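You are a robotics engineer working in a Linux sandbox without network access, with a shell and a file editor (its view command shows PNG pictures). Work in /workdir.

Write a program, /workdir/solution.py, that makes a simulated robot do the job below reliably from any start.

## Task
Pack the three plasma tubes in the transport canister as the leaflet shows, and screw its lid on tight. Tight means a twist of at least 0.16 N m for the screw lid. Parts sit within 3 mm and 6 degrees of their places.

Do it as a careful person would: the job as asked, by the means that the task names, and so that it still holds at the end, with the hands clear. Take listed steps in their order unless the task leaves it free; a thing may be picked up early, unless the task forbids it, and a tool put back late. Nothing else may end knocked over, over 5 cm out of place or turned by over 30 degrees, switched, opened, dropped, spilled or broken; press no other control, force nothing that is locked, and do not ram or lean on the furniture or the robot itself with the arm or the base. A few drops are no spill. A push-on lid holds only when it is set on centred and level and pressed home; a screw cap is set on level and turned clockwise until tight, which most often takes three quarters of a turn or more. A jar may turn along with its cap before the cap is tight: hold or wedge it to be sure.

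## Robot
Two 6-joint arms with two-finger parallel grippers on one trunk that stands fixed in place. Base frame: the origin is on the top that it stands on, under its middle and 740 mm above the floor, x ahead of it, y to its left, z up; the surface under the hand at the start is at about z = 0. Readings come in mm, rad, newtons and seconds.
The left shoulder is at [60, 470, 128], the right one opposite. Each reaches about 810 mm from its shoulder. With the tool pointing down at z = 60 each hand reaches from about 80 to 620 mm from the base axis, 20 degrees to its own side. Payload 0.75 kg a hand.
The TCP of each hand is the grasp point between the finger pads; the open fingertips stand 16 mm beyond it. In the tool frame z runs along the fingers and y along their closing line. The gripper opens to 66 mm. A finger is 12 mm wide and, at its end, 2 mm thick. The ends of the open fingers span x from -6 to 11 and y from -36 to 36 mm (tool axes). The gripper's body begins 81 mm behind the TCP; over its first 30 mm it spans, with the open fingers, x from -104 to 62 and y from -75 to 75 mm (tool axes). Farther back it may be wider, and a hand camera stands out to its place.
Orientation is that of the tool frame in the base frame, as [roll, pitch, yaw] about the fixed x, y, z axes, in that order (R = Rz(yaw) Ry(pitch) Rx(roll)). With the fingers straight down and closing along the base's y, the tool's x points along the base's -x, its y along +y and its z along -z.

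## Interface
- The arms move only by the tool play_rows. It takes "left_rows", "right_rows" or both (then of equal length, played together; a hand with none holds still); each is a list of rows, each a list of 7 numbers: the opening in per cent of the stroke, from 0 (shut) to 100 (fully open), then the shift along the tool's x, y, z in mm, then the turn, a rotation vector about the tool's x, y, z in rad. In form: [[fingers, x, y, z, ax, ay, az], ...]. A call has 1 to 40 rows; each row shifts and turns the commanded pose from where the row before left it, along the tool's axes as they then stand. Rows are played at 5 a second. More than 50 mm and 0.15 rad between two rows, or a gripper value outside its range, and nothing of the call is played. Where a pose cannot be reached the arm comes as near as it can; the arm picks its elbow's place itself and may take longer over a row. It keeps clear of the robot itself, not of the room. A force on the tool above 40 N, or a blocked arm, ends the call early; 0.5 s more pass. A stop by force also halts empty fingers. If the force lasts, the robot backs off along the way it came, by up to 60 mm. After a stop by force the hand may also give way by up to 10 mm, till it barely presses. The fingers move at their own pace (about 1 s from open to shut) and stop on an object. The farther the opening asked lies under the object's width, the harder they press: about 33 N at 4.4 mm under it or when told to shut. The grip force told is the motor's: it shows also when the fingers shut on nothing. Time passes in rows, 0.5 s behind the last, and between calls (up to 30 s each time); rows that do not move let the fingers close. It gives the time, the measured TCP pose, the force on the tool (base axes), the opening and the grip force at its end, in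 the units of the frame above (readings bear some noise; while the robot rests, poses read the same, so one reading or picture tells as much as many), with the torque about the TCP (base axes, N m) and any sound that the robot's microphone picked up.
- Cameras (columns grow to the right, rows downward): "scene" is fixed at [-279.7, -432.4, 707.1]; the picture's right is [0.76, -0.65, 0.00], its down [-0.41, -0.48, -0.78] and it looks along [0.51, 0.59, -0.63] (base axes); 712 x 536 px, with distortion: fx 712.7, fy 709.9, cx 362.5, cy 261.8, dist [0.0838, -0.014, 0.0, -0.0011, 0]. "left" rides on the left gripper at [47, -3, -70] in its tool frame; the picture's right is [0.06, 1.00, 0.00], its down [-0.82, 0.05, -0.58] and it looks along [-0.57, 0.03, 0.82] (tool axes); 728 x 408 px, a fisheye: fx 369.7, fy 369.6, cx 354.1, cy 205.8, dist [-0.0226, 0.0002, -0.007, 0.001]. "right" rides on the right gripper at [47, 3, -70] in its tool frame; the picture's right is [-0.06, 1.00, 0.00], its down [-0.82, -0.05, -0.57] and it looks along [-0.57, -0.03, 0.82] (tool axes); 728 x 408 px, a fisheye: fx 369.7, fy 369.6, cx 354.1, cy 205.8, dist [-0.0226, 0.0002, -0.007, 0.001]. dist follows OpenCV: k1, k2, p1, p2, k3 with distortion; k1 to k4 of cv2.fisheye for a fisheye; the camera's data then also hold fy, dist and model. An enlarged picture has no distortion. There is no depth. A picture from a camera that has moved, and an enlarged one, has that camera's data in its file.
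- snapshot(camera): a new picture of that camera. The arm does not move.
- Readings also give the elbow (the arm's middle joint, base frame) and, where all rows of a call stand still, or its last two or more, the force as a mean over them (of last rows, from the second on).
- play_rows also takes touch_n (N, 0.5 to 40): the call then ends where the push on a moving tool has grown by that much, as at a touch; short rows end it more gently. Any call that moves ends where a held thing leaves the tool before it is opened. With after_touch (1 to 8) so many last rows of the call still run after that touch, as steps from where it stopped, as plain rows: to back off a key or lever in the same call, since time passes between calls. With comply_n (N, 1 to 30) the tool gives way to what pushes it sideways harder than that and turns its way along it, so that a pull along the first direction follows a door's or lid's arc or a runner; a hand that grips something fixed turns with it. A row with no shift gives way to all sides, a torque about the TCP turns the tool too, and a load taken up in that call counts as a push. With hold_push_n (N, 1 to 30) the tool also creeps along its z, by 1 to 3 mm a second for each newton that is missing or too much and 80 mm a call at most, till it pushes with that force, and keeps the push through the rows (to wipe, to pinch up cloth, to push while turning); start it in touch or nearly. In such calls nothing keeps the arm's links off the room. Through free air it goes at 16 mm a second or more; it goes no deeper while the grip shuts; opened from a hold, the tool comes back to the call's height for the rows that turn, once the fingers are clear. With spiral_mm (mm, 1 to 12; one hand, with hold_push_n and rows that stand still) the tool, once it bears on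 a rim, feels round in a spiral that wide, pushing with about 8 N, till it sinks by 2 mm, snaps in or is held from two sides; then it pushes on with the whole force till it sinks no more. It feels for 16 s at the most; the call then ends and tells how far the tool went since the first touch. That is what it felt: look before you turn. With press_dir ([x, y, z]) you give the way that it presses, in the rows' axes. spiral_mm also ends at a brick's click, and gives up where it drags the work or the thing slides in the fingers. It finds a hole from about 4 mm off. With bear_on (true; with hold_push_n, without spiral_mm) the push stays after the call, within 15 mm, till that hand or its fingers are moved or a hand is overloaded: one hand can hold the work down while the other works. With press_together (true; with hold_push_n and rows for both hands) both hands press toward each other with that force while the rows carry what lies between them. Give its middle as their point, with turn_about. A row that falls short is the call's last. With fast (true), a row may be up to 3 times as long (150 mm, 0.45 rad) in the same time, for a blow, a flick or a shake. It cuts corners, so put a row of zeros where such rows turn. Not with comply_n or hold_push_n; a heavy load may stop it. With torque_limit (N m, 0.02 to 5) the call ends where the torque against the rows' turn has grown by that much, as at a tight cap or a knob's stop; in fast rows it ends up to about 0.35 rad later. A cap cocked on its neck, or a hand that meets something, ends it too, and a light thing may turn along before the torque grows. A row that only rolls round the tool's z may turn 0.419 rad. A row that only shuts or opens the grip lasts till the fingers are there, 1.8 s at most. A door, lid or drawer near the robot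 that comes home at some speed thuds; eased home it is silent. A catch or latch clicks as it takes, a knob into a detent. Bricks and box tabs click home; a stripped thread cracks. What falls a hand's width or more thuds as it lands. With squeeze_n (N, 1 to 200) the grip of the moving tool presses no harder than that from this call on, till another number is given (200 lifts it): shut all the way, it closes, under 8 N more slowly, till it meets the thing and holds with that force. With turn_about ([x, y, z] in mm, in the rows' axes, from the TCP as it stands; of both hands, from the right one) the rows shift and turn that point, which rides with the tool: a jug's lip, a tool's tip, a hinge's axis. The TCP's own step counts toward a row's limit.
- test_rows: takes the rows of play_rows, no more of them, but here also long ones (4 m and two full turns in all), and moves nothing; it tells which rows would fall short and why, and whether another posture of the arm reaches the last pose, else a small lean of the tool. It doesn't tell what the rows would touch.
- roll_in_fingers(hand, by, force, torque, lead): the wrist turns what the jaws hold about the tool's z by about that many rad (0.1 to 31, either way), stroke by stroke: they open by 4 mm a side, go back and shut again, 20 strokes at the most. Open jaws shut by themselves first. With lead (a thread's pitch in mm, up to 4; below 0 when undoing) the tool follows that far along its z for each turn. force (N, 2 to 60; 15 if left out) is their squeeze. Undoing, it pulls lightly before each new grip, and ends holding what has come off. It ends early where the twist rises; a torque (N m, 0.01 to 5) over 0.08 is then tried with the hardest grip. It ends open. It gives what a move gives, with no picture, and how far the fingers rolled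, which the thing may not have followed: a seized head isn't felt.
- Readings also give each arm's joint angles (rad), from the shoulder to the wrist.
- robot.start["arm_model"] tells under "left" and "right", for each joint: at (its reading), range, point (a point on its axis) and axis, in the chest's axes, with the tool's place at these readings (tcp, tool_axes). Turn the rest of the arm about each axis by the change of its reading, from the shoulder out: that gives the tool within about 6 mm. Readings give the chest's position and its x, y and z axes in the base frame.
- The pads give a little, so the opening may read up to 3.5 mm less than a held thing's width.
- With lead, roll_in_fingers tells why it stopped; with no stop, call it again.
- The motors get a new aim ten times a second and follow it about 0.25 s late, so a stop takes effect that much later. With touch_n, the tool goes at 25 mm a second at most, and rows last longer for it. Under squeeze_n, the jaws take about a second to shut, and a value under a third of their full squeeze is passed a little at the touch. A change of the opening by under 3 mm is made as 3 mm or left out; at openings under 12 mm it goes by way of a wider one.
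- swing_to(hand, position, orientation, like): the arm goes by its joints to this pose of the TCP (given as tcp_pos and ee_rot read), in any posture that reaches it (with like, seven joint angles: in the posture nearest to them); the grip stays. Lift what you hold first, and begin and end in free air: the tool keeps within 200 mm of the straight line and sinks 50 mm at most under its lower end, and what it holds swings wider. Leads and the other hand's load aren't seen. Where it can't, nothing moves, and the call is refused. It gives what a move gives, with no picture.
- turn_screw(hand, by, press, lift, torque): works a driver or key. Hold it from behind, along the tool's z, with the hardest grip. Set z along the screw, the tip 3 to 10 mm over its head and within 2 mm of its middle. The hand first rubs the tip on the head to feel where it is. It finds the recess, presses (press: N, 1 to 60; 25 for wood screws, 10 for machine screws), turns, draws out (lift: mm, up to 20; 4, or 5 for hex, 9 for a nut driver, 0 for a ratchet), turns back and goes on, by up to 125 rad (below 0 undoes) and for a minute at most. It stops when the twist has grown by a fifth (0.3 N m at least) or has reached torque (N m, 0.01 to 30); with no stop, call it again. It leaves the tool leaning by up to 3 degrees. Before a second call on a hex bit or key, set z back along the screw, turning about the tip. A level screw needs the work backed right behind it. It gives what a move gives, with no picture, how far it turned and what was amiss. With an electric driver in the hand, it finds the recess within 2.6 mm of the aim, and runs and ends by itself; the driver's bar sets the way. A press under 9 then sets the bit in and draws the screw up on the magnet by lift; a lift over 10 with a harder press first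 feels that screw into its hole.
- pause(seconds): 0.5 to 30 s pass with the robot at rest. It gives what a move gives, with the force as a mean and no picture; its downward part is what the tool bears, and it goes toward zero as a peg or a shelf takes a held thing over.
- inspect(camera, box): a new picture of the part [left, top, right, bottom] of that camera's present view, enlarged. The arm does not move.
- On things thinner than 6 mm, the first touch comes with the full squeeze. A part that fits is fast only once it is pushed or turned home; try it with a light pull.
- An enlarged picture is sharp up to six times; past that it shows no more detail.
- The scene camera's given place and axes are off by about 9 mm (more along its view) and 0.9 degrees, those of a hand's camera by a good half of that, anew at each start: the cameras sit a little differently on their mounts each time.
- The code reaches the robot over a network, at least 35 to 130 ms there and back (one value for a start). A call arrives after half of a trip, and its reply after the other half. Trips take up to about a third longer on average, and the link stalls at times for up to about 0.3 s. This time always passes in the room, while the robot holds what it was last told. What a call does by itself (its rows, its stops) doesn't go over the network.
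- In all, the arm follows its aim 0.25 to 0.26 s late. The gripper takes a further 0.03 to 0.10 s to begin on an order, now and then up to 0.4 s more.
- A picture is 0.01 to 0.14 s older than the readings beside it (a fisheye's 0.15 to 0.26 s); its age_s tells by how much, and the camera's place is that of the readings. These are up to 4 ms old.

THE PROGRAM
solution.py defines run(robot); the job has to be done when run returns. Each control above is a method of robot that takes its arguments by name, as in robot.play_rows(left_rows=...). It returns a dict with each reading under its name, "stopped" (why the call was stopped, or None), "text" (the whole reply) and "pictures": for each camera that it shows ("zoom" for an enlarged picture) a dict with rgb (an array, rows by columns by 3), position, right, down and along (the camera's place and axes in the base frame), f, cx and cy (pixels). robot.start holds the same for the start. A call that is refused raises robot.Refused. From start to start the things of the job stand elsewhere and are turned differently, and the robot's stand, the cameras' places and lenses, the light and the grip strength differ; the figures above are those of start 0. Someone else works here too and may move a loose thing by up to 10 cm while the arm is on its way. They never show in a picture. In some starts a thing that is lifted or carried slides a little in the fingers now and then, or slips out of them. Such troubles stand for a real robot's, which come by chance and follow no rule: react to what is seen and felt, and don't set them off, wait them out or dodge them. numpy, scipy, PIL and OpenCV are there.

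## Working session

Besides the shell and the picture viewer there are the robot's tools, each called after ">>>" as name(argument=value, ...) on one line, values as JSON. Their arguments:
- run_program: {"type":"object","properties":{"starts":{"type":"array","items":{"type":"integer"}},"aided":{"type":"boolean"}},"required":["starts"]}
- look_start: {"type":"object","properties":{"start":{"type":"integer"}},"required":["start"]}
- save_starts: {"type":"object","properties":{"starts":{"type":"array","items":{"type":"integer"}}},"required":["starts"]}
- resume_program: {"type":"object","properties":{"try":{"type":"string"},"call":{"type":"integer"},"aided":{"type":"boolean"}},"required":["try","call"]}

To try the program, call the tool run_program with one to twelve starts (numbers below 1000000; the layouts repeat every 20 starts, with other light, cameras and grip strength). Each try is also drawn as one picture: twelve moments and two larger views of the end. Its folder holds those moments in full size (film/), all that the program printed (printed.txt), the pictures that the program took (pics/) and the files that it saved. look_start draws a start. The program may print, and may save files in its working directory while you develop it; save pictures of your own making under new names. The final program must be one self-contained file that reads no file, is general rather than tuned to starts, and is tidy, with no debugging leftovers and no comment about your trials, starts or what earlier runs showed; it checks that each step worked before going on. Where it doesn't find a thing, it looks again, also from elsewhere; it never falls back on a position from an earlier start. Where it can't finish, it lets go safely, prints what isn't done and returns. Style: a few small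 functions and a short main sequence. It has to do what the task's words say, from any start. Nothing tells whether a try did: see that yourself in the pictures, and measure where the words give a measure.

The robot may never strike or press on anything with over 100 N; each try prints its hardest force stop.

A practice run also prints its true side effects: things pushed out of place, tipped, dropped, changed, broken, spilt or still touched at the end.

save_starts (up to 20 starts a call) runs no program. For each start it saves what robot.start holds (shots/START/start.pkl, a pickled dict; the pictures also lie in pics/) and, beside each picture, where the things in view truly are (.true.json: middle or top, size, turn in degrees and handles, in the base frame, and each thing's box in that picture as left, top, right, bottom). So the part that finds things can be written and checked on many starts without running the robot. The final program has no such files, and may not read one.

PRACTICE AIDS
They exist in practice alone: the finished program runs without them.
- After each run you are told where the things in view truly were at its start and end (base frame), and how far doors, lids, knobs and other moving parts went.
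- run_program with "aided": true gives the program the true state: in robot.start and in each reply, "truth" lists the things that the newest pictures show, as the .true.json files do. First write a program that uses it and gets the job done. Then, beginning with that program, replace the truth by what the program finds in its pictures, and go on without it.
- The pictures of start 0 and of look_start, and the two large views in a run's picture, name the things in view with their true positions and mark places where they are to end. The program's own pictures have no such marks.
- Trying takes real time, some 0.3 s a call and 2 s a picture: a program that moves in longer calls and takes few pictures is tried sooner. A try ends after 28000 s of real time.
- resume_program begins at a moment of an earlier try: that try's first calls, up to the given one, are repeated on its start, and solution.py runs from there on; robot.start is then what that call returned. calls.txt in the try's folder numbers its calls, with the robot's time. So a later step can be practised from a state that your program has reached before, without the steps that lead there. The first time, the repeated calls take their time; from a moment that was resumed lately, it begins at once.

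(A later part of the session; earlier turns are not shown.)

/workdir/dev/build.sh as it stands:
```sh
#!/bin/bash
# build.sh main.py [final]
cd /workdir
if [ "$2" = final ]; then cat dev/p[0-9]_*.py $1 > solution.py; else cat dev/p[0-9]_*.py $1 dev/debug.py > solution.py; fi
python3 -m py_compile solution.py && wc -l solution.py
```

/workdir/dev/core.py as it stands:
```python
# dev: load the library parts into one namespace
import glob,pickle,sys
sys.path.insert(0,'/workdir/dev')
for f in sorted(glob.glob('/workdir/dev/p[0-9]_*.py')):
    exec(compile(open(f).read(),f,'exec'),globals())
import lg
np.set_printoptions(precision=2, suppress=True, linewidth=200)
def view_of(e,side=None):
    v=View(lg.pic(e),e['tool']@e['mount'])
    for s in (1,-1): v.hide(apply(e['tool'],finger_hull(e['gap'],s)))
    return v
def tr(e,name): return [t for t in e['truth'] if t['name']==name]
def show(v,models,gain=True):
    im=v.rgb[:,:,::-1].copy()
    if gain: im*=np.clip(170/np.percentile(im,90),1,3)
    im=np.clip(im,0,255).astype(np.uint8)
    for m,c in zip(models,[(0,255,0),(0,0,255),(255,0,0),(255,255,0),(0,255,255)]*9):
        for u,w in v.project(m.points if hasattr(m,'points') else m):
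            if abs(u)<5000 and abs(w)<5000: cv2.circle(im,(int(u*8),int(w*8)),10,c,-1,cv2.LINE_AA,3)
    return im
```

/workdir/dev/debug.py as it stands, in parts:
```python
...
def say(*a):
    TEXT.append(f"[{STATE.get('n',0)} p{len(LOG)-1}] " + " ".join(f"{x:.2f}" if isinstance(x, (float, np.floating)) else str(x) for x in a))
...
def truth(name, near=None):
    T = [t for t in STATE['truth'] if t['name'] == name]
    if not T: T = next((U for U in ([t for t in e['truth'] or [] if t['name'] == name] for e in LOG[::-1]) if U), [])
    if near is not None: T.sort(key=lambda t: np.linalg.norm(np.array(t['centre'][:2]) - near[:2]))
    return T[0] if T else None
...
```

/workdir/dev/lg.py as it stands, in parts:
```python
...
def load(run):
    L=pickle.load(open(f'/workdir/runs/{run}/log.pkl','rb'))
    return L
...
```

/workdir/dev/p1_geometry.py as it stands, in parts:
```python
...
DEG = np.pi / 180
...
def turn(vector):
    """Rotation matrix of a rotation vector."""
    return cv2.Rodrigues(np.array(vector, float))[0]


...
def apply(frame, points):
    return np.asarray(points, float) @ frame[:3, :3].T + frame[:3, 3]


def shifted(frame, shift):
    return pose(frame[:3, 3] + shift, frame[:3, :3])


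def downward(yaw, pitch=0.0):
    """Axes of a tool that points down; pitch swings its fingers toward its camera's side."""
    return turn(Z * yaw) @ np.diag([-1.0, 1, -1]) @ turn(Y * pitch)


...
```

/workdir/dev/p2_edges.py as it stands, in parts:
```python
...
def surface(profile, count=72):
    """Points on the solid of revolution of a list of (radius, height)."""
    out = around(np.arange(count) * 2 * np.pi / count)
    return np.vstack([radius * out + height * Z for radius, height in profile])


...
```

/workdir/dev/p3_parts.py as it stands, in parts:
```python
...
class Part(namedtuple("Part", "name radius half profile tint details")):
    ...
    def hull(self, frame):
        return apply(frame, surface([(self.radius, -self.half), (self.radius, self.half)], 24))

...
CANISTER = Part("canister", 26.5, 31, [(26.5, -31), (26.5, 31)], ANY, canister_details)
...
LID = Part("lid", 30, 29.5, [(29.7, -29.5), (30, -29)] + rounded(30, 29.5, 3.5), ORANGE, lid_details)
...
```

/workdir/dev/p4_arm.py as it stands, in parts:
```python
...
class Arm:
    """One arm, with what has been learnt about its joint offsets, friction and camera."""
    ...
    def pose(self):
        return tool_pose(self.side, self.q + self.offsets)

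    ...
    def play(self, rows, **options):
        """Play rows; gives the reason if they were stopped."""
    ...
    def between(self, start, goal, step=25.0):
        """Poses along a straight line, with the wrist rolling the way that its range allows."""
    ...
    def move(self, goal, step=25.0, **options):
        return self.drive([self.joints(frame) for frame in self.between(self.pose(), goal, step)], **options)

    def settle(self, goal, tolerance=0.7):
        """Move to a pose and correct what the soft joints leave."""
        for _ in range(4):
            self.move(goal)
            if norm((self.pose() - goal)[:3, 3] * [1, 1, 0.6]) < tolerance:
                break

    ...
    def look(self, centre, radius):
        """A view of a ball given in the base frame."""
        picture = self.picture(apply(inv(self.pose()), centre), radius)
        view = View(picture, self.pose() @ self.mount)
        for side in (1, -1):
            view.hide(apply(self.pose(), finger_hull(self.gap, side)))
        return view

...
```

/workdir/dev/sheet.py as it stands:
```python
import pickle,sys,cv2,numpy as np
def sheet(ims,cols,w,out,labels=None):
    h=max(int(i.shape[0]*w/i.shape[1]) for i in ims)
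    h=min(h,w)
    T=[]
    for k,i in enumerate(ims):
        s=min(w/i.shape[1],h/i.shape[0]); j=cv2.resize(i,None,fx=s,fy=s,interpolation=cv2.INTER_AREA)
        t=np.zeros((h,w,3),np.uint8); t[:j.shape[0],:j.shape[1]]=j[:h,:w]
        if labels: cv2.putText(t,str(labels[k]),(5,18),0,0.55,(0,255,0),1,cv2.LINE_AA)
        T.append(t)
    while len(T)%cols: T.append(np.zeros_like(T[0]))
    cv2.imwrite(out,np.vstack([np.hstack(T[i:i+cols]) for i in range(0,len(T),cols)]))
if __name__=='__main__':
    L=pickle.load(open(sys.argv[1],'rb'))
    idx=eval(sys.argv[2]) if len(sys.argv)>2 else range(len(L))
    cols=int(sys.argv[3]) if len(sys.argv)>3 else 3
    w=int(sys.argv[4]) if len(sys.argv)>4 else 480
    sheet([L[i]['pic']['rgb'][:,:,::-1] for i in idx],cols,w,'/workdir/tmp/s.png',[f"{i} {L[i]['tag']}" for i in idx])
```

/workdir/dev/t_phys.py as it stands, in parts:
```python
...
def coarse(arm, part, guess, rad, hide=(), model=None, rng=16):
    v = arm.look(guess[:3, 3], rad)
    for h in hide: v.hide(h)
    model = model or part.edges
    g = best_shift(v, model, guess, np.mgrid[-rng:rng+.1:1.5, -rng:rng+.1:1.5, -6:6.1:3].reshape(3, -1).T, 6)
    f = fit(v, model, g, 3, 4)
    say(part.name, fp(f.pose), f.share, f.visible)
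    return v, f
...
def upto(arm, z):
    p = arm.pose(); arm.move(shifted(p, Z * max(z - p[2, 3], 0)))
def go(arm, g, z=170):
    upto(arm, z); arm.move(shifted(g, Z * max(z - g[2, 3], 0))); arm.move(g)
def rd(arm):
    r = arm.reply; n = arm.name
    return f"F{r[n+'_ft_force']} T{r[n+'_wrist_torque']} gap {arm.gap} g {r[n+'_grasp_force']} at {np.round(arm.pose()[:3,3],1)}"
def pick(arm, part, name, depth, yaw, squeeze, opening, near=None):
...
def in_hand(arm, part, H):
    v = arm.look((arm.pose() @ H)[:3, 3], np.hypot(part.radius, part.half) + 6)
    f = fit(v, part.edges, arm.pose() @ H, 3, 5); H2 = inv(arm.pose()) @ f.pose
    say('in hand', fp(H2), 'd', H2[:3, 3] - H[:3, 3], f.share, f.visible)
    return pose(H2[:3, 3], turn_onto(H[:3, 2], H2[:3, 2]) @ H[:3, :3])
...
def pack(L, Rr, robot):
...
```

```bash
cd /workdir && cut -c1-330 runs/011_start16/say.txt | sed "s/'size': \[[^]]*\], //g; s/, 'box': \[[^]]*\]//g; s/'name': //g"; cat runs/011_start16/printed.txt | tail -5
```

```text
[4 p1] True True
[9 p4] canister [137.1   1.2  30.2] ax[ 0.03  -0.009  1.   ] 0.86 1.00
[12 p5] canister [137.8   2.6  32.1] ax[ 0.028 -0.003  1.   ] 0.90 1.00
[15 p6] canister [137.6  -0.1  29.3] ax[ 0.021 -0.012  1.   ] 0.89 1.00
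[18 p7] canister [136.8   0.7  30.7] ax[0.019 0.001 1.   ] 0.91 1.00
[21 p8] canister [140.2   1.3  30.5] ax[ 0.04  -0.01   0.999] 0.83 1.00
[21 p8] calib [ -0.      0.064   0.175  -1.177  -0.216  -2.5   143.373   0.029  29.182  -0.264   0.058  -0.178] 0.61
[27 p9] canister [149.9  -2.4  32.1] ax[-0.074 -0.002  0.997] 0.91 1.00
[30 p10] canister [148.5  -6.1  37.4] ax[-0.076  0.004  0.997] 0.89 0.94
[33 p11] canister [147.7   1.9  25.7] ax[-0.069 -0.009  0.998] 0.90 1.00
[36 p12] canister [149.6  -0.5  31.4] ax[-0.071 -0.015  0.997] 0.96 1.00
[39 p13] canister [136.9  -5.   31.8] ax[-0.066 -0.001  0.998] 0.86 1.00
[39 p13] calib [ -0.     -0.107   0.775   4.182  -0.299  -0.48  126.658  -2.521  28.283   0.434   0.181   0.034] 1.17
[43 p14] pad [ 76.8 226.5  16.4] ax[0.005 0.006 1.   ] 0.89 1.00
[46 p14] at grasp [ 0.214 -0.739  1.177]
[47 p14] gripped F[1.3, 0.1, 4.8] T[0.07, 0.06, 0.03] gap 42.5 g 5.1 at [ 79.2 223.9  32.4]
[48 p14] lifted F[-1.1, -0.6, -9.9] T[-0.27, -0.03, -0.04] gap 42.8 g 4.5 at [ 79.3 223.5  78.1]
[52 p15] in hand [ 3.4  0.  20.8] ax[ 0.057  0.001 -0.998] d [-0.093  0.006  4.77 ] 0.97 0.85
[53 p16] canister [126.2  -2.   28.3] ax[0.001 0.    1.   ] 0.89 0.81
[58 p16] hover [0.553 0.282 0.282] F[-2.3, 11.4, -4.4] T[0.09, 0.1, 0.02] gap 41.5 g 5.4 at [129.   -5.6  92.2]
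[60 p17] in [ 0.901 -0.123  0.906] F[0.2, -4.7, 5.6] T[0.27, 0.07, 0.02] gap 41.5 g 5.4 at [129.4  -6.1  82.3]
[62 p18] open F[1.4, -5.8, 5.4] T[0.27, -0.04, 0.01] gap 55.5 g 0.0 at [129.8  -5.4  79.5]
[64 p19] truth {'absorbent pad', 'centre': [141.0, 2.0, 12.0], 'yaw': -85.0, 'tilt': 0, 'foot_top_z': [4.0, 20.0]} {'transport canister', 'centre': [140.0, 2.0, 31.0], 'yaw': -104.0, 'tilt': 0, 'foot_top_z': [0.0, 62.0]}
[68 p20] foam insert [260.4 228.9  23.7] ax[0.001 0.001 1.   ] 0.59 1.00
[70 p20] at grasp [ 0.561 -0.012  0.209]
[71 p20] gripped F[-0.2, 0.9, 2.9] T[-0.24, -0.14, 0.02] gap 39.8 g 1.5 at [262.5 226.   53.4]
[72 p20] lifted F[-0.2, 0.9, -8.4] T[-0.22, -0.13, -0.03] gap 37.5 g 2.8 at [262.1 227.   99.4]
[76 p21] in hand [ 3.9 -1.  31.5] ax[ 0.03   0.022 -0.999] d [ 0.402 -0.973  0.524] 0.30 0.83
[77 p22] canister [126.2  -2.1  28. ] ax[ 0.003 -0.001  1.   ] 0.96 0.92
[79 p22] hover [ 0.43   0.51  -0.341] F[0.3, -2.0, 6.1] T[0.27, -0.04, 0.04] gap 37.5 g 3.0 at [129.3  -5.6 119.1]
[81 p23] in [ 1.164 -0.759 -1.607] F[0.2, -3.6, 5.6] T[0.28, -0.05, 0.04] gap 37.5 g 2.9 at [130.1  -6.8  75.8]
[83 p24] open F[0.8, -5.6, 5.1] T[0.26, 0.08, -0.01] gap 55.5 g 0.1 at [130.8  -6.   75. ]
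[85 p25] truth {'foam insert', 'centre': [136.0, 0.0, 45.0], 'yaw': -58.0, 'tilt': 0, 'foot_top_z': [20.0, 70.0]} {'transport canister', 'centre': [136.0, 0.0, 31.0], 'yaw': -91.0, 'tilt': 0, 'foot_top_z': [0.0, 62.0]}
[85 p25] foam [122.8  -3.4  44.6] ax[-0.003 -0.003  1.   ] 0.93
[93 p27] tube [ 85.6 156.4  44.6] ax[ 0.01  -0.019  1.   ] 0.89 1.00
[98 p27] at grasp [-0.332 -0.032  0.559]
[99 p27] gripped F[-0.8, -0.7, 8.0] T[-0.06, 0.08, 0.01] gap 14.5 g 11.5 at [ 87.5 153.   88.2]
[100 p27] lifted F[0.3, 0.0, -7.9] T[-0.25, -0.11, -0.07] gap 14.5 g 12.5 at [ 87.6 152.8 133.6]
[104 p28] in hand [ 3.1 -0.  42.8] ax[ 0.022  0.003 -1.   ] d [-0.442 -0.05  -1.748] 0.85 0.71
[106 p29] hover [-0.088  0.163 -0.986] F[0.9, -3.6, 6.3] T[0.28, 0.14, 0.01] gap 14.5 g 11.9 at [122.5   4.7 155.8]
[108 p30] in [-0.7   -1.025 -0.076] F[0.4, -3.1, 5.7] T[0.33, -0.05, 0.01] gap 14.5 g 11.6 at [121.9   3.5 122.8]
[112 p32] truth {'plasma tube', 'centre': [135.0, 12.0, 61.0], 'yaw': -114.0, 'tilt': 0, 'foot_top_z': [20.0, 101.0]} {'transport canister', 'centre': [136.0, 0.0, 31.0], 'yaw': -91.0, 'tilt': 0, 'foot_top_z': [0.0, 62.0]} {'foam insert', 'centre': [
[120 p34] tube [125.2 161.5  44.3] ax[ 0.009 -0.024  1.   ] 0.88 1.00
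[125 p34] at grasp [-0.287 -0.785 -0.417]
[126 p34] gripped F[-0.1, -1.7, 8.6] T[0.32, -0.01, 0.01] gap 14.8 g 10.8 at [126.3 157.4  87. ]
[127 p34] lifted F[-0.3, 0.1, -8.2] T[-0.28, -0.13, -0.01] gap 14.8 g 11.0 at [126.1 156.9 131.6]
[131 p35] in hand [ 2.4  0.1 40.3] ax[ 0.038 -0.004 -0.999] d [-1.09   0.118 -4.161] 0.79 0.70
[134 p36] hover [ 0.177 -0.184 -0.723] F[1.6, -13.9, 3.8] T[0.1, 0.08, -0.03] gap 14.8 g 11.3 at [109.1 -11.7 153.6]
[136 p37] in [-0.423  0.287  0.082] F[0.9, -4.3, 5.4] T[0.26, 0.08, 0.02] gap 14.8 g 11.3 at [108.5 -11.3 112.4]
[140 p39] truth {'plasma tube', 'centre': [126.0, -5.0, 61.0], 'yaw': -173.0, 'tilt': 0, 'foot_top_z': [20.0, 101.0]} {'transport canister', 'centre': [136.0, 1.0, 31.0], 'yaw': -92.0, 'tilt': 0, 'foot_top_z': [0.0, 62.0]} {'foam insert', 'centre': [
[148 p41] tube [165.  165.9  44.1] ax[ 0.01  -0.023  1.   ] 0.89 1.00
[150 p41] at grasp [-0.902  0.152  0.236]
[151 p41] gripped F[2.5, -3.9, 10.8] T[0.31, 0.18, 0.1] gap 14.8 g 10.9 at [165.9 161.7  87.6]
[152 p41] lifted F[0.4, 0.8, -8.1] T[-0.24, -0.16, 0.0] gap 14.8 g 10.6 at [166.3 161.4 135.1]
[156 p42] in hand [ 2.7  0.4 40.8] ax[ 0.011 -0.013 -1.   ] d [-0.775  0.37  -3.689] 0.74 0.71
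[161 p43] hover [-0.526  0.07   0.714] F[0.1, 2.7, -7.5] T[-0.29, 0.05, -0.04] gap 14.8 g 10.6 at [135.4 -10.8 155.6]
[163 p44] in [ 0.042 -0.157 -3.383] F[0.2, -3.8, 4.8] T[0.28, 0.06, 0.01] gap 14.8 g 11.0 at [136.  -11.  105.5]
[167 p46] truth {'plasma tube', 'centre': [125.0, -5.0, 61.0], 'yaw': -173.0, 'tilt': 0, 'foot_top_z': [20.0, 101.0]} {'transport canister', 'centre': [136.0, 1.0, 31.0], 'yaw': -92.0, 'tilt': 0, 'foot_top_z': [0.0, 62.0]} {'foam insert', 'centre': [
```

```bash
cd /workdir && python3 dev/lg.py 011_start16 "range(14,44)" 6 320
```

```text
(no output)
```

View /workdir/tmp/s.png

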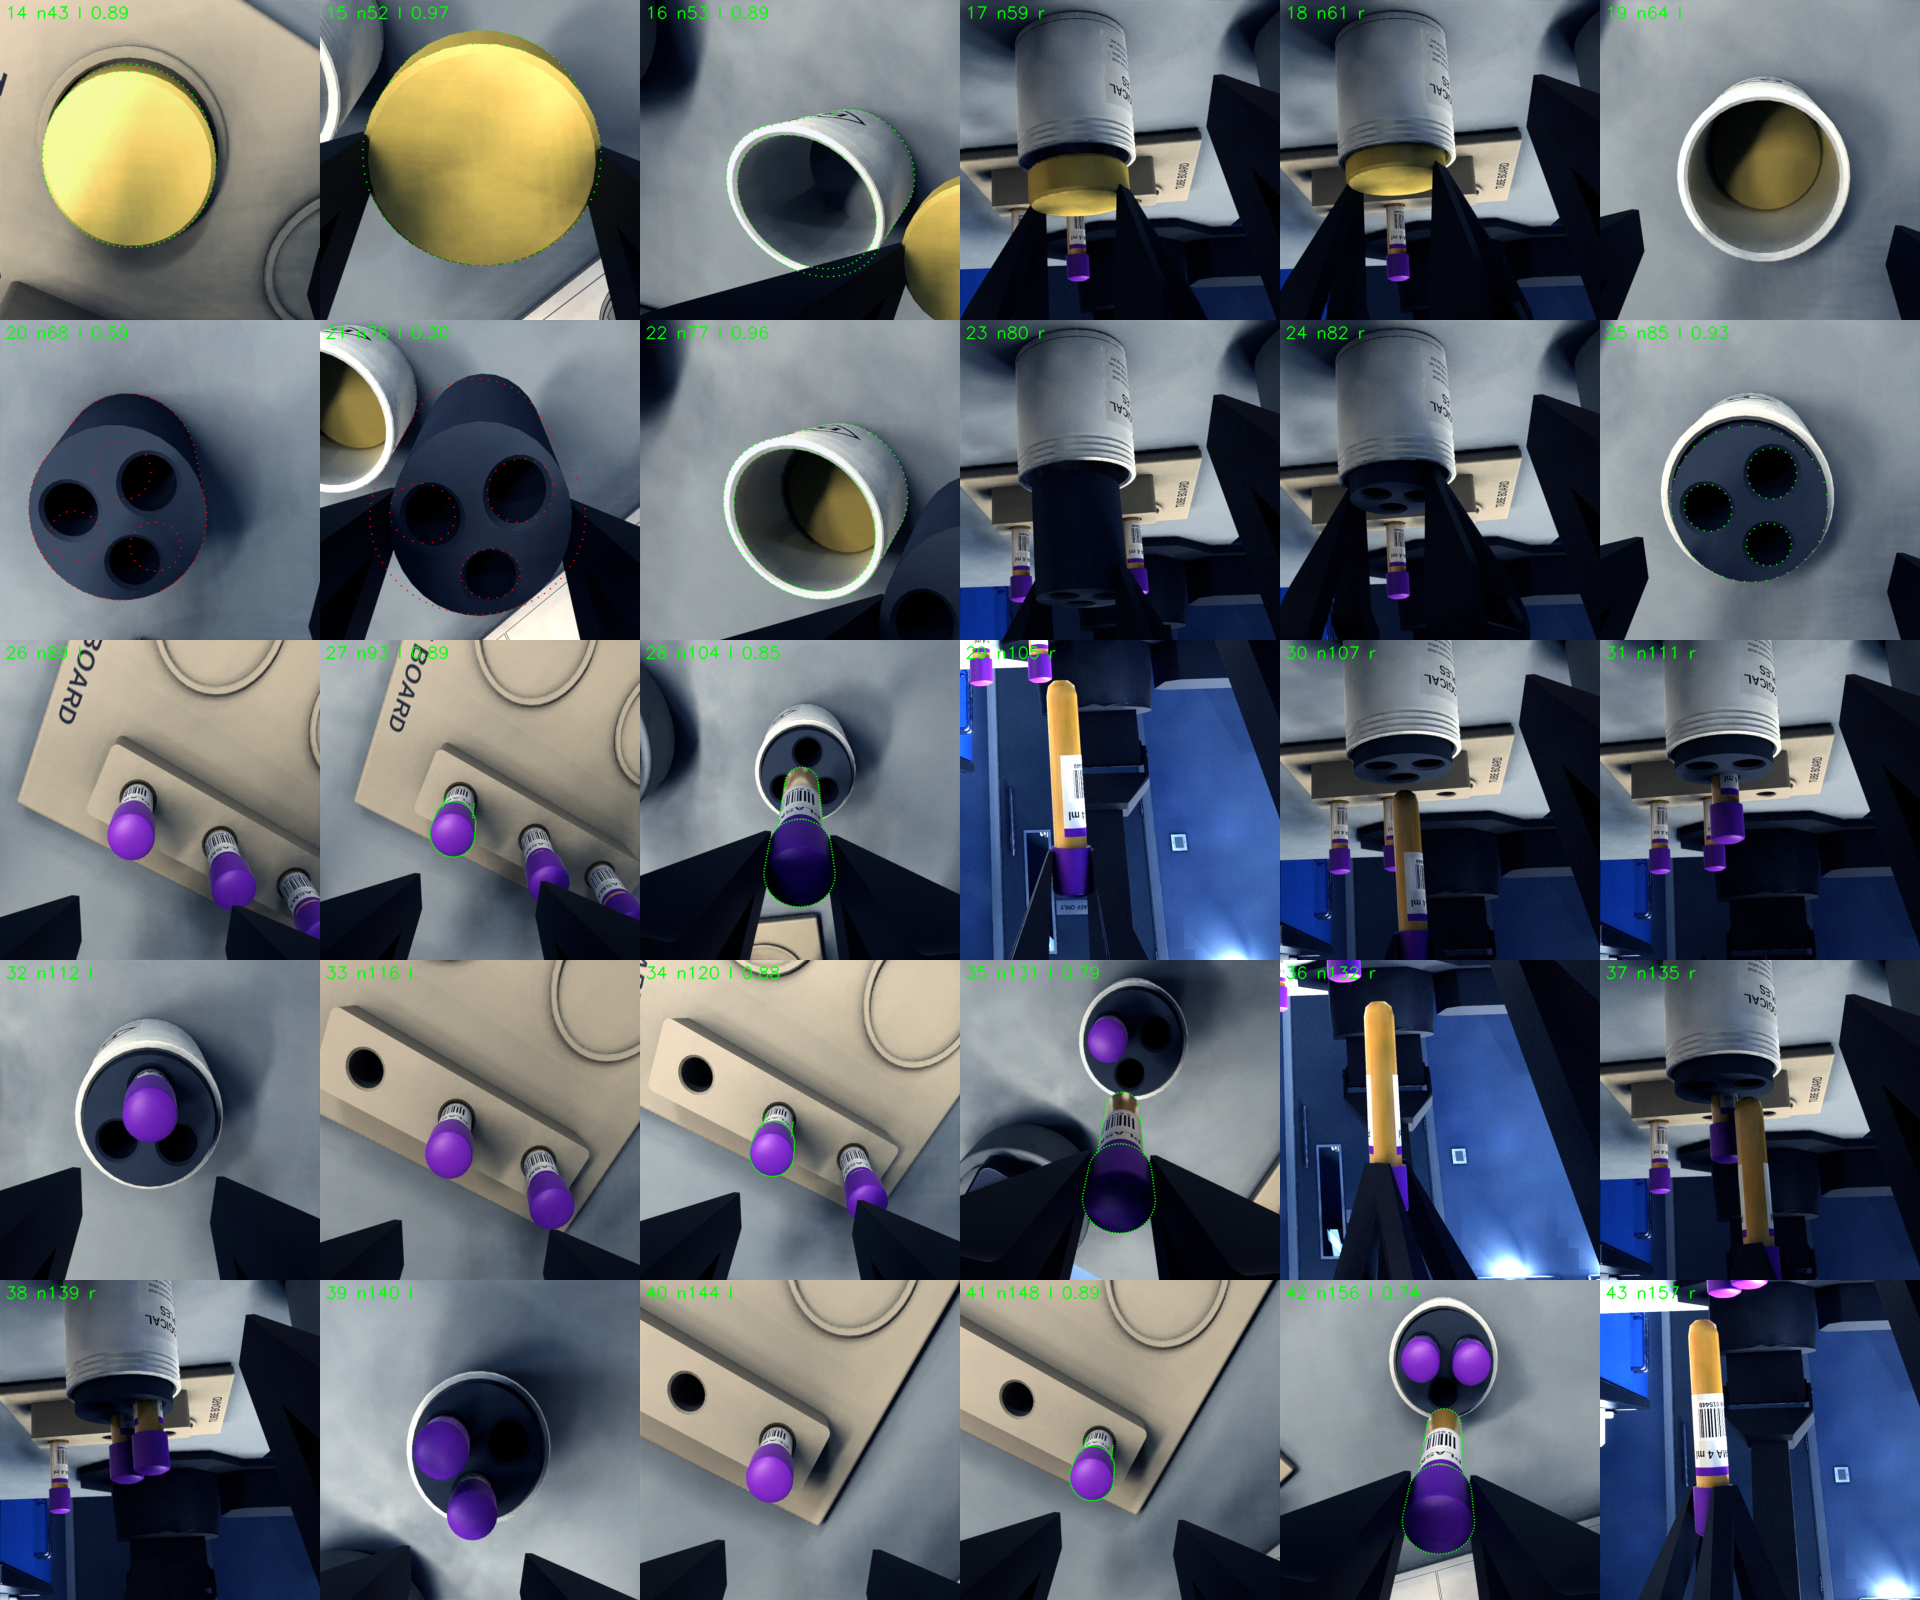

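```bash
cd /workdir
python3 - <<'EOF'
exec(open('/workdir/dev/core.py').read())
L=lg.load('011_start16')
S={}
for e in L:
    if 'mount' in e: S[e['cam']]=(e['mount'].tolist(),e['offsets'].tolist())
src=open('/workdir/dev/t_phys.py').read().split('def pack(')[0]
open('/workdir/dev/t_base.py','w').write(src+f"S16={S!r}\n"+'''
def resume_arms(robot,S):
    robot.start['pictures']={n:robot.snapshot(camera=n)['pictures'][n] for n in ('left','right')}
    A=[]
    for n in ('left','right'):
        a=Arm(robot,n); a.mount=np.array(S[n][0]); a.offsets=np.array(S[n][1]); A.append(a)
    return A
def ts():
    return ' | '.join(f"{n[-3:]} {truth(n)['centre']} y{truth(n)['yaw']} t{truth(n)['tilt']} {truth(n)['foot_top_z']}" for n in ('screw lid','transport canister'))
''')
EOF
cat > tmp/m.py <<'EOF'
def run(robot):
    L,Rr=resume_arms(robot,S16)
    L.move(pose([170,190,180],downward(-90*DEG))); L.move(pose([170,190,130],downward(-90*DEG,-0.6)))
    upto(Rr,180); Rr.move(pose([120,-200,190],downward(80*DEG))); Rr.look(np.array([120,-150,40]),200)
    H=pick(Rr,LID,'screw lid',24,80*DEG,25,66)
    can=pose([139.4,-1,29.2])
    YAW=80*DEG+2.2
    at=lambda h: pose(can[:3,3]+Z*(31+29.5+h),turn(Z*YAW))@inv(H)
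    go(Rr,shifted(at(55),[0,-110,0]),170)
    H=in_hand(Rr,LID,H)
    say(Rr.q)
    for off in (-110,):
        v,f=coarse(Rr,CANISTER,can,60,[LID.hull(Rr.pose()@H),apply(can,surface([(22.5,31),(22.5,39),(20,70)]))],rng=8)
    if f.share>0.6: can=pose(f.pose[:3,3])
    Rr.move(at(50)); Rr.move(at(20)); Rr.settle(at(4)); say('hover',Rr.pose()[:3,3]-at(4)[:3,3],rd(Rr))
    L.look(np.array([125,0,70]),70); say(ts())
    for h in (0,-3,-6,-9):
        Rr.move(at(h),free=False); L.look(np.array([125,0,70]),70); say(h,rd(Rr),ts())
    say('MARK')
    about=[float(x) for x in apply(H,[0,0,0])]
    for k in range(16):
        s=Rr.play([[0,0,0,0,0,0.11]]*3,hold_push_n=8,turn_about=about,torque_limit=0.3)
        L.look(np.array([125,0,70]),70); say(k,round(Rr.q[5],2),rd(Rr),ts())
        if k==0: say(Rr.reply['text'][-400:])
        if s or Rr.q[5]>2.7: break
EOF
cat dev/t_base.py tmp/m.py > tmp/main.py && dev/build.sh tmp/main.py
```

```text
626 solution.py
```

>>> resume_program(try="011_start16", call=169, aided=true)

```text
start 16: the program ran to its end; ended at 265 s after 66 calls; force stops 0; side effects: tc lid is still touched; picture: runs/012_start16/film.png
truly, at the start (base frame, mm): transport canister middle [140.0, 2.0, 31.0], turned -104.0 degrees; absorbent pad middle [85.0, 229.0, 18.0], turned -82.0 degrees; foam insert middle [269.0, 235.0, 25.0], turned -66.0 degrees; plasma tube middle [95.0, 160.0, 51.0], turned -82.0 degrees; plasma tube middle [135.0, 165.0, 51.0], turned -82.0 degrees; plasma tube middle [174.0, 171.0, 51.0], turned -82.0 degrees; screw lid middle [89.0, -220.0, 41.0], turned -30.0 degrees; canister leaflet middle [383.0, -36.0, 133.0], turned -96.0 degrees; tube board middle [124.0, 204.0, 19.0], turned -82.0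 degrees; lid board middle [114.0, -198.0, 7.0], turned -76.0 degrees
truly, at the end (base frame, mm): transport canister middle [139.0, 2.0, 31.0], turned -114.0 degrees; foam insert middle [139.0, 2.0, 45.0], turned -92.0 degrees; plasma tube middle [145.0, 13.0, 60.0], turned -149.0 degrees; plasma tube middle [126.0, 3.0, 61.0], turned 155.0 degrees; plasma tube middle [145.0, -8.0, 60.0], turned -80.0 degrees; screw lid middle [139.0, 2.0, 83.0], turned 172.0 degrees; lid board middle [161.0, -93.0, 7.0], turned -12.0 degrees; tube board middle [124.0, 204.0, 19.0], turned -82.0 degrees; canister leaflet middle [383.0, -36.0, 133.0], turned -96.0 degrees
```

```bash
cd /workdir && cut -c1-400 runs/012_start16/say.txt; python3 dev/lg.py 012_start16 "[2,3,4,5,6,7,10,12,14,16,18,20]" 4 480
```

```text
[11 p3] lid [  91.  -222.6   38.3] ax[0.001 0.006 1.   ] 0.84 1.00
[14 p3] at grasp [ 0.327 -0.15  -0.191]
[15 p3] gripped F[1.4, -2.0, 4.5] T[-0.04, 0.01, 0.0] gap 58.8 g 24.8 at [  91.8 -219.2   59.3]
[16 p3] lifted F[-0.2, 1.4, -10.4] T[0.35, 0.08, -0.02] gap 58.8 g 23.9 at [  90.5 -218.9  103.6]
[20 p4] in hand [ 4.  -0.1 19.4] ax[ 0.006 -0.002 -1.   ] d [ 0.542 -0.056 -2.074] 0.87 0.77
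[20 p4] [ 1.359  0.041  1.729  0.023  1.373 -2.193]
[21 p5] canister [147.7   7.9  36. ] ax[-0.024 -0.055  0.998] 0.43 0.50
[27 p5] hover [0.832 0.92  3.942] F[3.1, 12.3, 22.4] T[0.11, 0.07, -0.02] gap 58.8 g 24.3 at [136.5  -2.  117. ]
[28 p6] lid [138.0, 3.0, 101.0] y96.0 t7 [67.0, 135.0] | ter [139.0, 10.0, 35.0] y-93.0 t10 [-2.0, 71.0]
[30 p7] 0 F[1.4, 3.9, 12.2] T[-0.3, -0.11, -0.02] gap 58.8 g 24.4 at [135.2  -4.  100.8] lid [136.0, 0.0, 86.0] y95.0 t1 [56.0, 116.0] | ter [136.0, 1.0, 31.0] y-92.0 t1 [0.0, 63.0]
[32 p8] -3 F[3.0, 15.7, 4.0] T[-0.31, -0.03, 0.07] gap 58.8 g 24.2 at [134.6  -5.  101.3] lid [136.0, -1.0, 86.0] y95.0 t1 [56.0, 116.0] | ter [135.0, 1.0, 32.0] y-92.0 t1 [0.0, 63.0]
[34 p9] -6 F[-0.3, -4.5, -3.7] T[-0.36, 0.19, -0.02] gap 58.8 g 24.1 at [134.6  -3.3 101.3] lid [136.0, 1.0, 86.0] y95.0 t2 [56.0, 117.0] | ter [135.0, 3.0, 32.0] y-92.0 t2 [0.0, 64.0]
[36 p10] -9 F[0.1, 9.0, 3.5] T[0.02, 0.14, -0.01] gap 58.8 g 24.3 at [134.7  -4.3 101.5] lid [136.0, 0.0, 86.0] y95.0 t2 [56.0, 117.0] | ter [136.0, 3.0, 32.0] y-92.0 t2 [0.0, 64.0]
[36 p10] MARK
[38 p11] 0 -1.82 F[1.1, 8.2, 12.6] T[-0.68, 0.14, 0.06] gap 58.8 g 24.7 at [136.4  -3.1 100.7] lid [138.0, 0.0, 86.0] y77.0 t2 [55.0, 117.0] | ter [138.0, 2.0, 32.0] y-100.0 t2 [0.0, 64.0]
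[38 p11]  0.005, 0.085]
right_ft_force: [1.1, 8.2, 12.6]
right_wrist_torque: [-0.68, 0.14, 0.06]
right_finger_gap: 58.8
right_grasp_force: 24.7
right_joint angles: [1.412, 0.428, 0.0, 1.393, 0.01, 1.3, -1.817]
right_elbow: [88.0, -294.1, 375.8]
right joints allow a turn about the tool's z of: [4.712, -1.222]
chest position: [-0.2, -0.2, 128.2]
chest axes: [[1.0, 0.0, 0.0], [0.0, 1.0, 0.0], [0.0, 0.0, 1.0]]
[40 p12] 1 -1.48 F[1.7, 5.7, 12.2] T[-0.66, -0.02, 0.06] gap 58.8 g 23.9 at [136.4  -2.2 100.6] lid [138.0, -1.0, 86.0] y58.0 t2 [55.0, 117.0] | ter [138.0, 2.0, 32.0] y-101.0 t2 [0.0, 64.0]
[42 p13] 2 -1.16 F[-0.9, -6.8, 5.5] T[0.01, 0.05, 0.04] gap 58.8 g 24.6 at [137.2  -1.6 100.9] lid [138.0, -1.0, 86.0] y39.0 t3 [55.0, 117.0] | ter [139.0, 1.0, 32.0] y-104.0 t2 [0.0, 64.0]
[44 p14] 3 -0.83 F[-0.7, -7.1, 9.9] T[-0.44, 0.07, 0.08] gap 58.8 g 23.7 at [138.   -0.7 100.8] lid [138.0, -2.0, 86.0] y20.0 t3 [55.0, 117.0] | ter [139.0, 0.0, 32.0] y-106.0 t2 [0.0, 64.0]
[46 p15] 4 -0.50 F[1.9, 2.3, 13.2] T[-0.58, 0.18, 0.07] gap 58.8 g 23.6 at [138.6   1.1 100.4] lid [137.0, -1.0, 86.0] y1.0 t2 [54.0, 117.0] | ter [139.0, 1.0, 32.0] y-107.0 t2 [-1.0, 64.0]
[48 p16] 5 -0.17 F[-0.3, -10.7, 7.8] T[0.18, 0.16, 0.06] gap 58.8 g 24.6 at [141.    1.1 100.1] lid [138.0, -1.0, 85.0] y-18.0 t2 [55.0, 116.0] | ter [139.0, 0.0, 32.0] y-109.0 t2 [0.0, 64.0]
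[50 p17] 6 0.15 F[0.3, -4.0, 10.2] T[-0.15, -0.03, 0.09] gap 58.8 g 23.9 at [143.3   1.4  99.6] lid [139.0, -1.0, 85.0] y-37.0 t1 [55.0, 115.0] | ter [140.0, 0.0, 31.0] y-110.0 t1 [0.0, 63.0]
[52 p18] 7 0.47 F[1.6, 4.9, 14.1] T[-0.4, 0.01, 0.07] gap 58.8 g 23.6 at [145.3   1.   99. ] lid [140.0, 0.0, 84.0] y-55.0 t0 [55.0, 114.0] | ter [140.0, 0.0, 31.0] y-111.0 t0 [0.0, 62.0]
[54 p19] 8 0.81 F[1.0, 0.2, 8.5] T[0.18, -0.25, 0.07] gap 58.8 g 24.0 at [146.5   0.3  98.9] lid [139.0, 0.0, 84.0] y-75.0 t0 [55.0, 114.0] | ter [139.0, 0.0, 31.0] y-112.0 t0 [0.0, 62.0]
[56 p20] 9 1.14 F[2.6, 4.6, 13.1] T[0.0, -0.15, 0.06] gap 58.8 g 24.0 at [146.8  -0.8  98.4] lid [139.0, 0.0, 84.0] y-94.0 t0 [54.0, 114.0] | ter [139.0, 1.0, 31.0] y-113.0 t0 [0.0, 62.0]
[58 p21] 10 1.47 F[2.8, 6.7, 10.2] T[0.07, -0.02, 0.01] gap 58.8 g 24.0 at [146.7  -2.   98.2] lid [139.0, 1.0, 84.0] y-113.0 t0 [54.0, 113.0] | ter [139.0, 1.0, 31.0] y-113.0 t0 [0.0, 62.0]
[60 p22] 11 1.80 F[2.3, 3.9, 11.4] T[0.02, 0.02, 0.04] gap 58.8 g 24.1 at [146.1  -3.3  97.7] lid [138.0, 1.0, 84.0] y-132.0 t0 [54.0, 113.0] | ter [139.0, 1.0, 31.0] y-113.0 t0 [0.0, 62.0]
[62 p23] 12 2.13 F[3.1, 10.0, 15.8] T[-0.45, 0.14, 0.05] gap 58.8 g 24.5 at [145.7  -4.2  97.6] lid [139.0, 1.0, 84.0] y-151.0 t0 [54.0, 113.0] | ter [139.0, 1.0, 31.0] y-114.0 t0 [0.0, 62.0]
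[64 p24] 13 2.46 F[2.2, 5.9, 11.2] T[0.18, -0.11, 0.05] gap 58.8 g 23.7 at [144.4  -4.9  97.3] lid [139.0, 2.0, 83.0] y-170.0 t0 [54.0, 113.0] | ter [139.0, 1.0, 31.0] y-114.0 t0 [0.0, 62.0]
[66 p25] 14 2.79 F[0.3, 4.3, 11.0] T[0.15, -0.2, 0.1] gap 58.8 g 24.6 at [143.4  -5.5  97.3] lid [139.0, 2.0, 83.0] y172.0 t0 [54.0, 113.0] | ter [139.0, 2.0, 31.0] y-114.0 t0 [0.0, 62.0]
```

View /workdir/tmp/s.png

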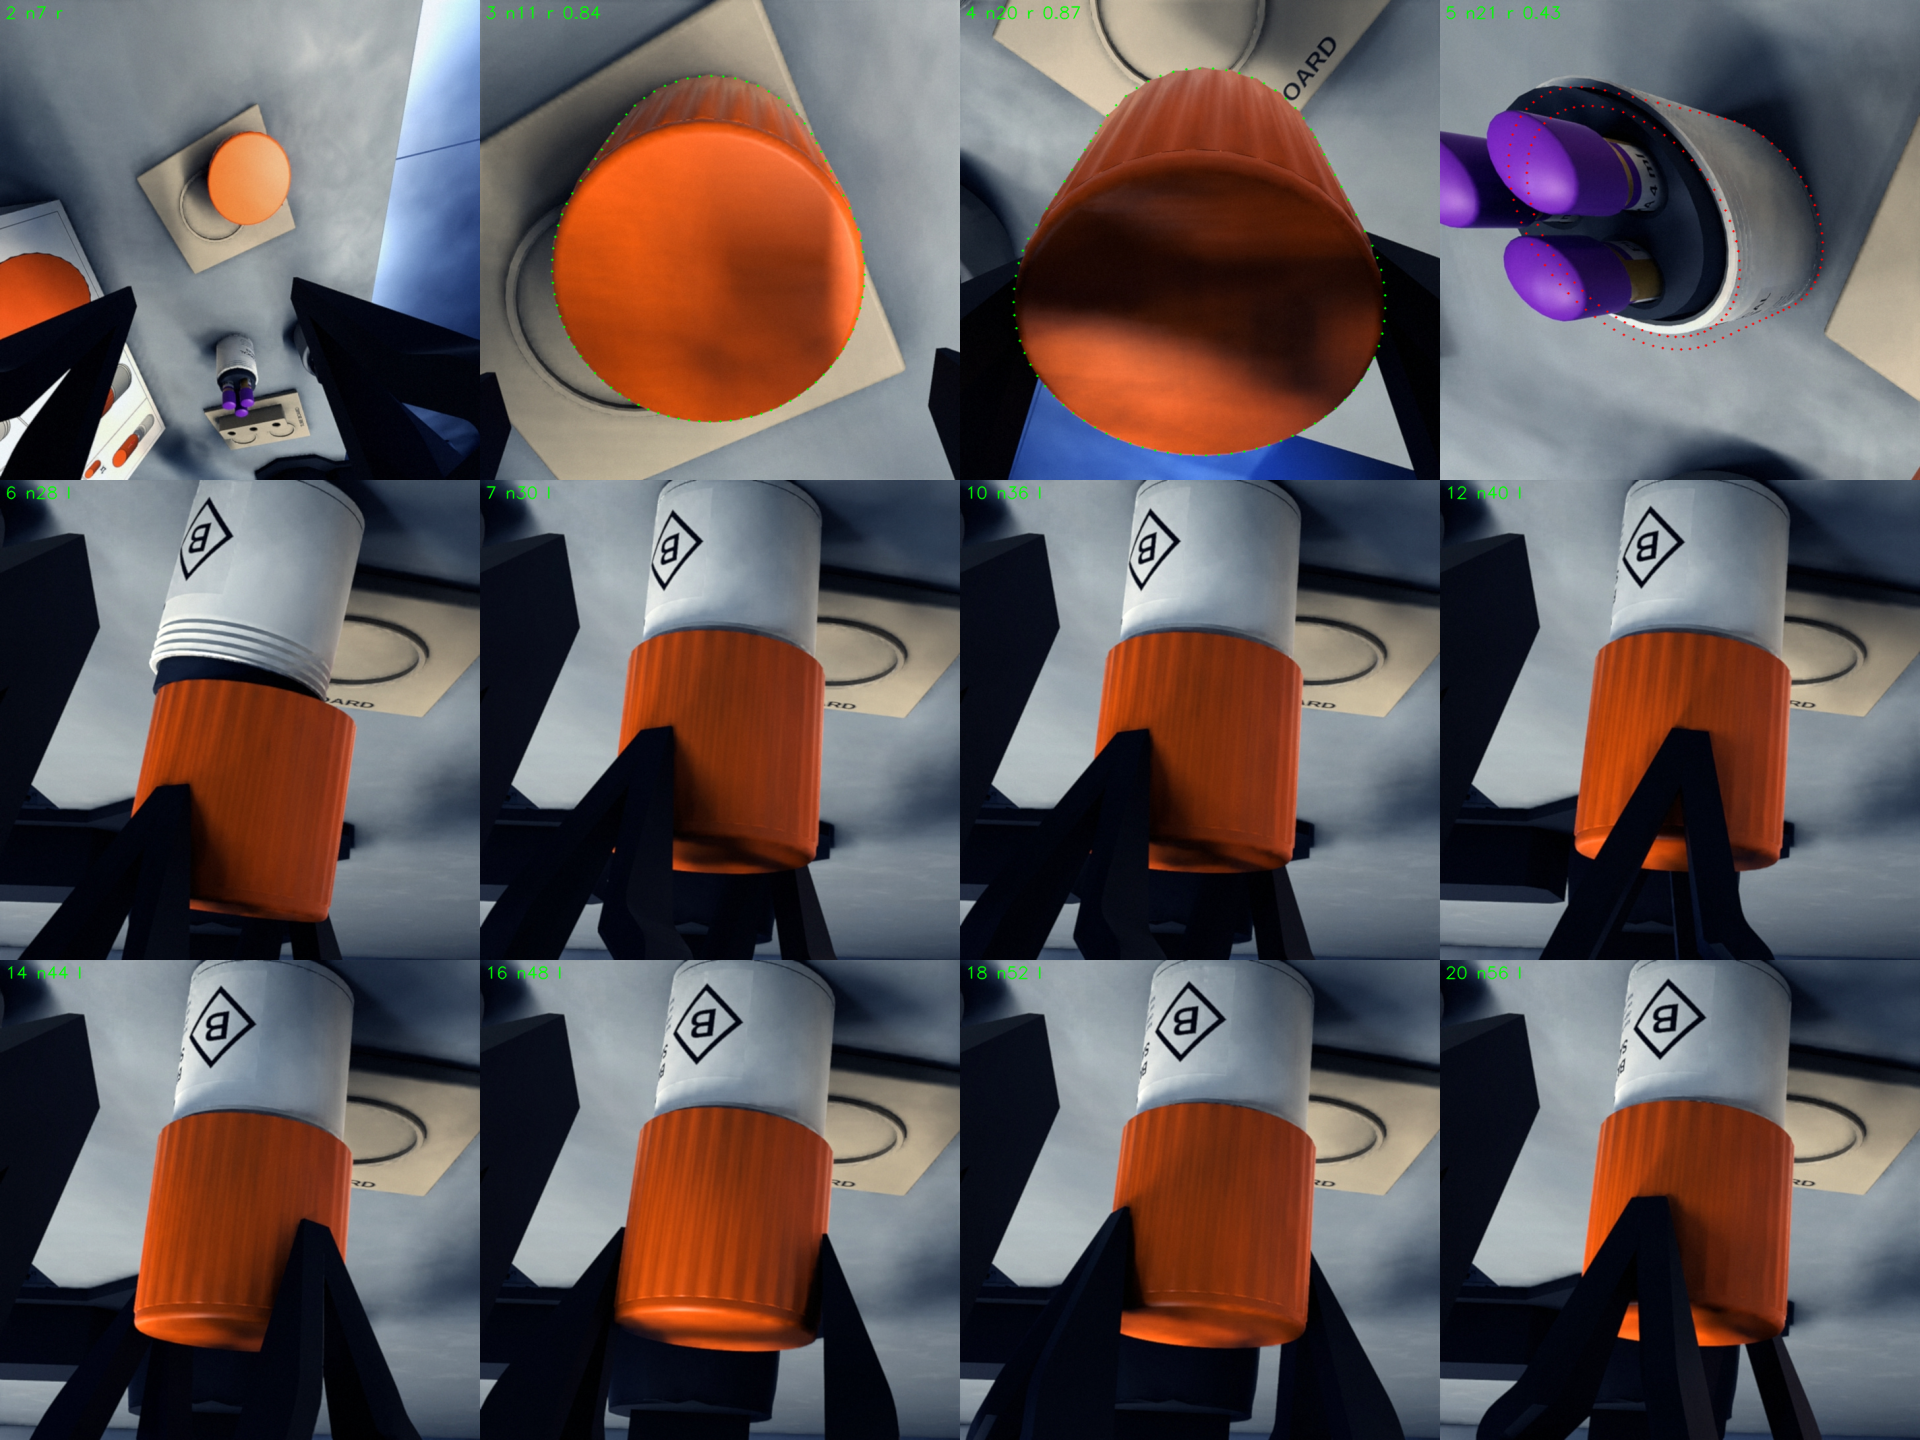

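```bash
cd /workdir && python3 - <<'EOF'
exec(open('/workdir/dev/core.py').read())
L=lg.load('012_start16')
for i,e in enumerate(L[:8]):
    print(i,e['n'],[(t['centre'],t['yaw'],t['tilt']) for t in tr(e,'lid board')],[(t['centre'],t['yaw'],t['tilt']) for t in tr(e,'screw lid')])
EOF
cat runs/012_start16/printed.txt; sed -n 170,195p runs/012_start16/calls.txt; ls runs/012_start16/film
```

```text
0 1 [([114.0, -198.0, 7.0], -76.0, 0)] [([89.0, -220.0, 41.0], -30.0, 0)]
1 2 [([114.0, -198.0, 7.0], -76.0, 0)] [([89.0, -220.0, 41.0], -30.0, 0)]
2 7 [([114.0, -198.0, 7.0], -76.0, 0)] [([89.0, -220.0, 41.0], -30.0, 0)]
3 11 [([114.0, -198.0, 7.0], -76.0, 0)] [([89.0, -220.0, 41.0], -30.0, 0)]
4 20 [([161.0, -91.0, 7.0], -13.0, 0)] [([137.0, -109.0, 146.0], 96.0, 0)]
5 21 [([161.0, -91.0, 7.0], -13.0, 0)] [([137.0, -109.0, 146.0], 96.0, 0)]
6 28 [([161.0, -91.0, 7.0], -13.0, 0)] [([138.0, 3.0, 101.0], 96.0, 7)]
7 30 [([161.0, -93.0, 7.0], -12.0, 0)] [([136.0, 0.0, 86.0], 95.0, 1)]
170 206.5 s snapshot
171 206.6 s snapshot
172 210.4 s play_rows
173 212.7 s play_rows
174 214.1 s play_rows
175 216.1 s play_rows
176 216.1 s inspect
177 217.2 s play_rows
178 218.4 s play_rows
179 219.7 s play_rows
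180 219.8 s inspect
181 220.9 s play_rows
182 221.9 s play_rows
183 223.5 s play_rows
184 224.5 s play_rows
185 226.2 s play_rows
186 227.6 s play_rows
187 232.4 s play_rows
188 233.4 s play_rows
189 233.5 s inspect
190 233.6 s inspect
191 235.5 s play_rows
192 236.7 s play_rows
193 237.6 s play_rows
194 238.6 s play_rows
195 239.6 s play_rows
00_0s.png
01_18s.png
02_39s.png
03_62s.png
04_79s.png
05_96s.png
06_116s.png
07_138s.png
08_163s.png
09_202s.png
10_237s.png
11_265s.png
```

View /workdir/runs/012_start16/film.png

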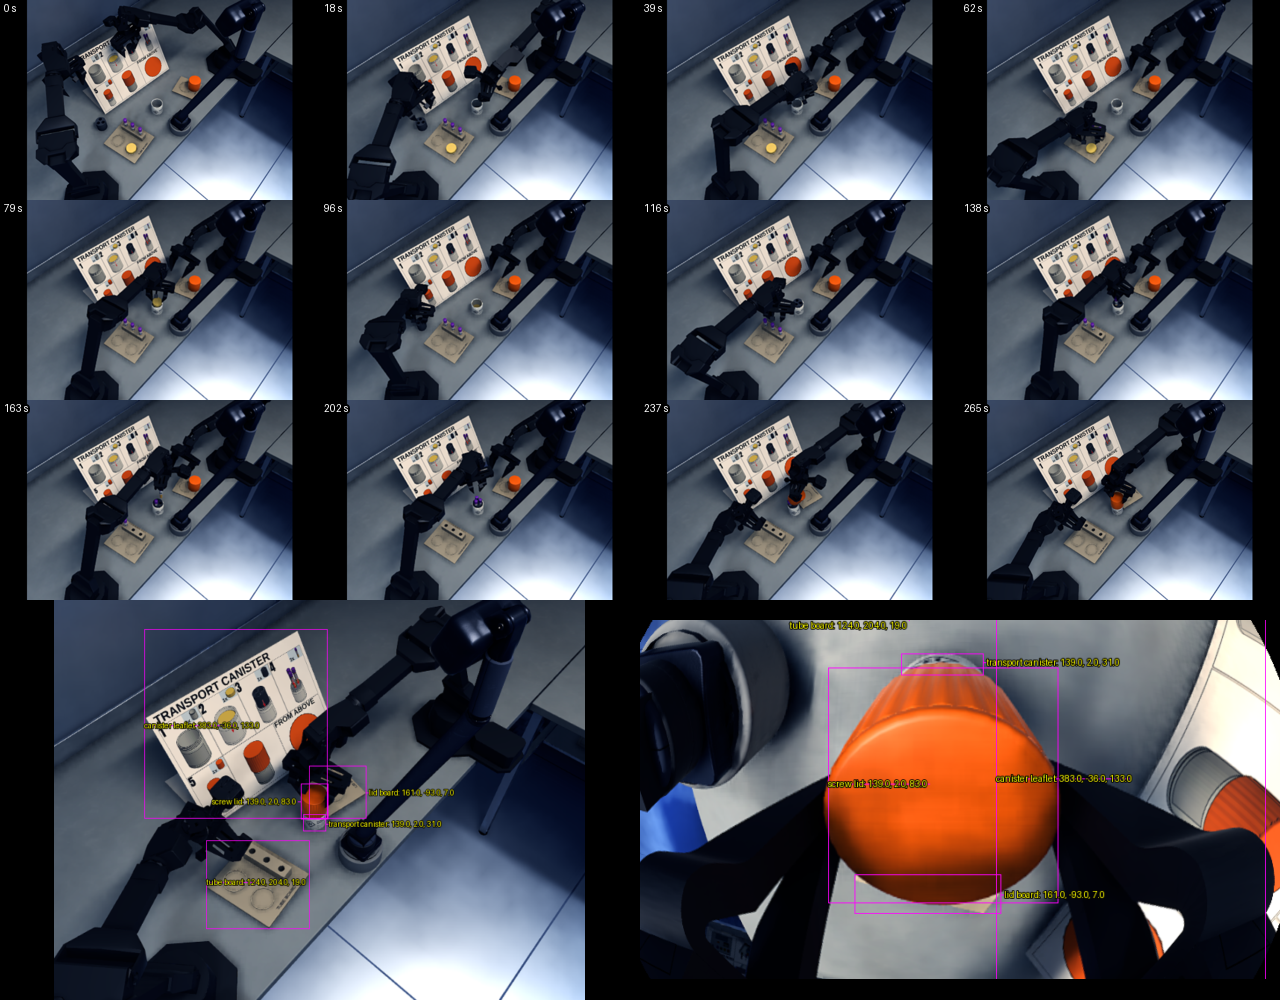

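```bash
cd /workdir && cat > tmp/m.py <<'EOF'
def run(robot):
    L,Rr=resume_arms(robot,S16); Rr.opening=0
    def st(tag):
        robot.snapshot(camera='scene'); 
        say(tag,rd(Rr),ts(),{k:truth('lid board')[k] for k in ('centre','yaw','tilt')})
    st('start')
    for k in range(4):
        Rr.move(shifted(Rr.pose(),Z*28),step=10); st('up')
    g=pose([139,-111,170],downward(80*DEG+2.2)); P=Rr.between(Rr.pose(),g)
    for p in P[3::4]:
        Rr.move(p); st('on')
EOF
cat dev/t_base.py tmp/m.py > tmp/main.py && dev/build.sh tmp/main.py
```

```text
612 solution.py
```

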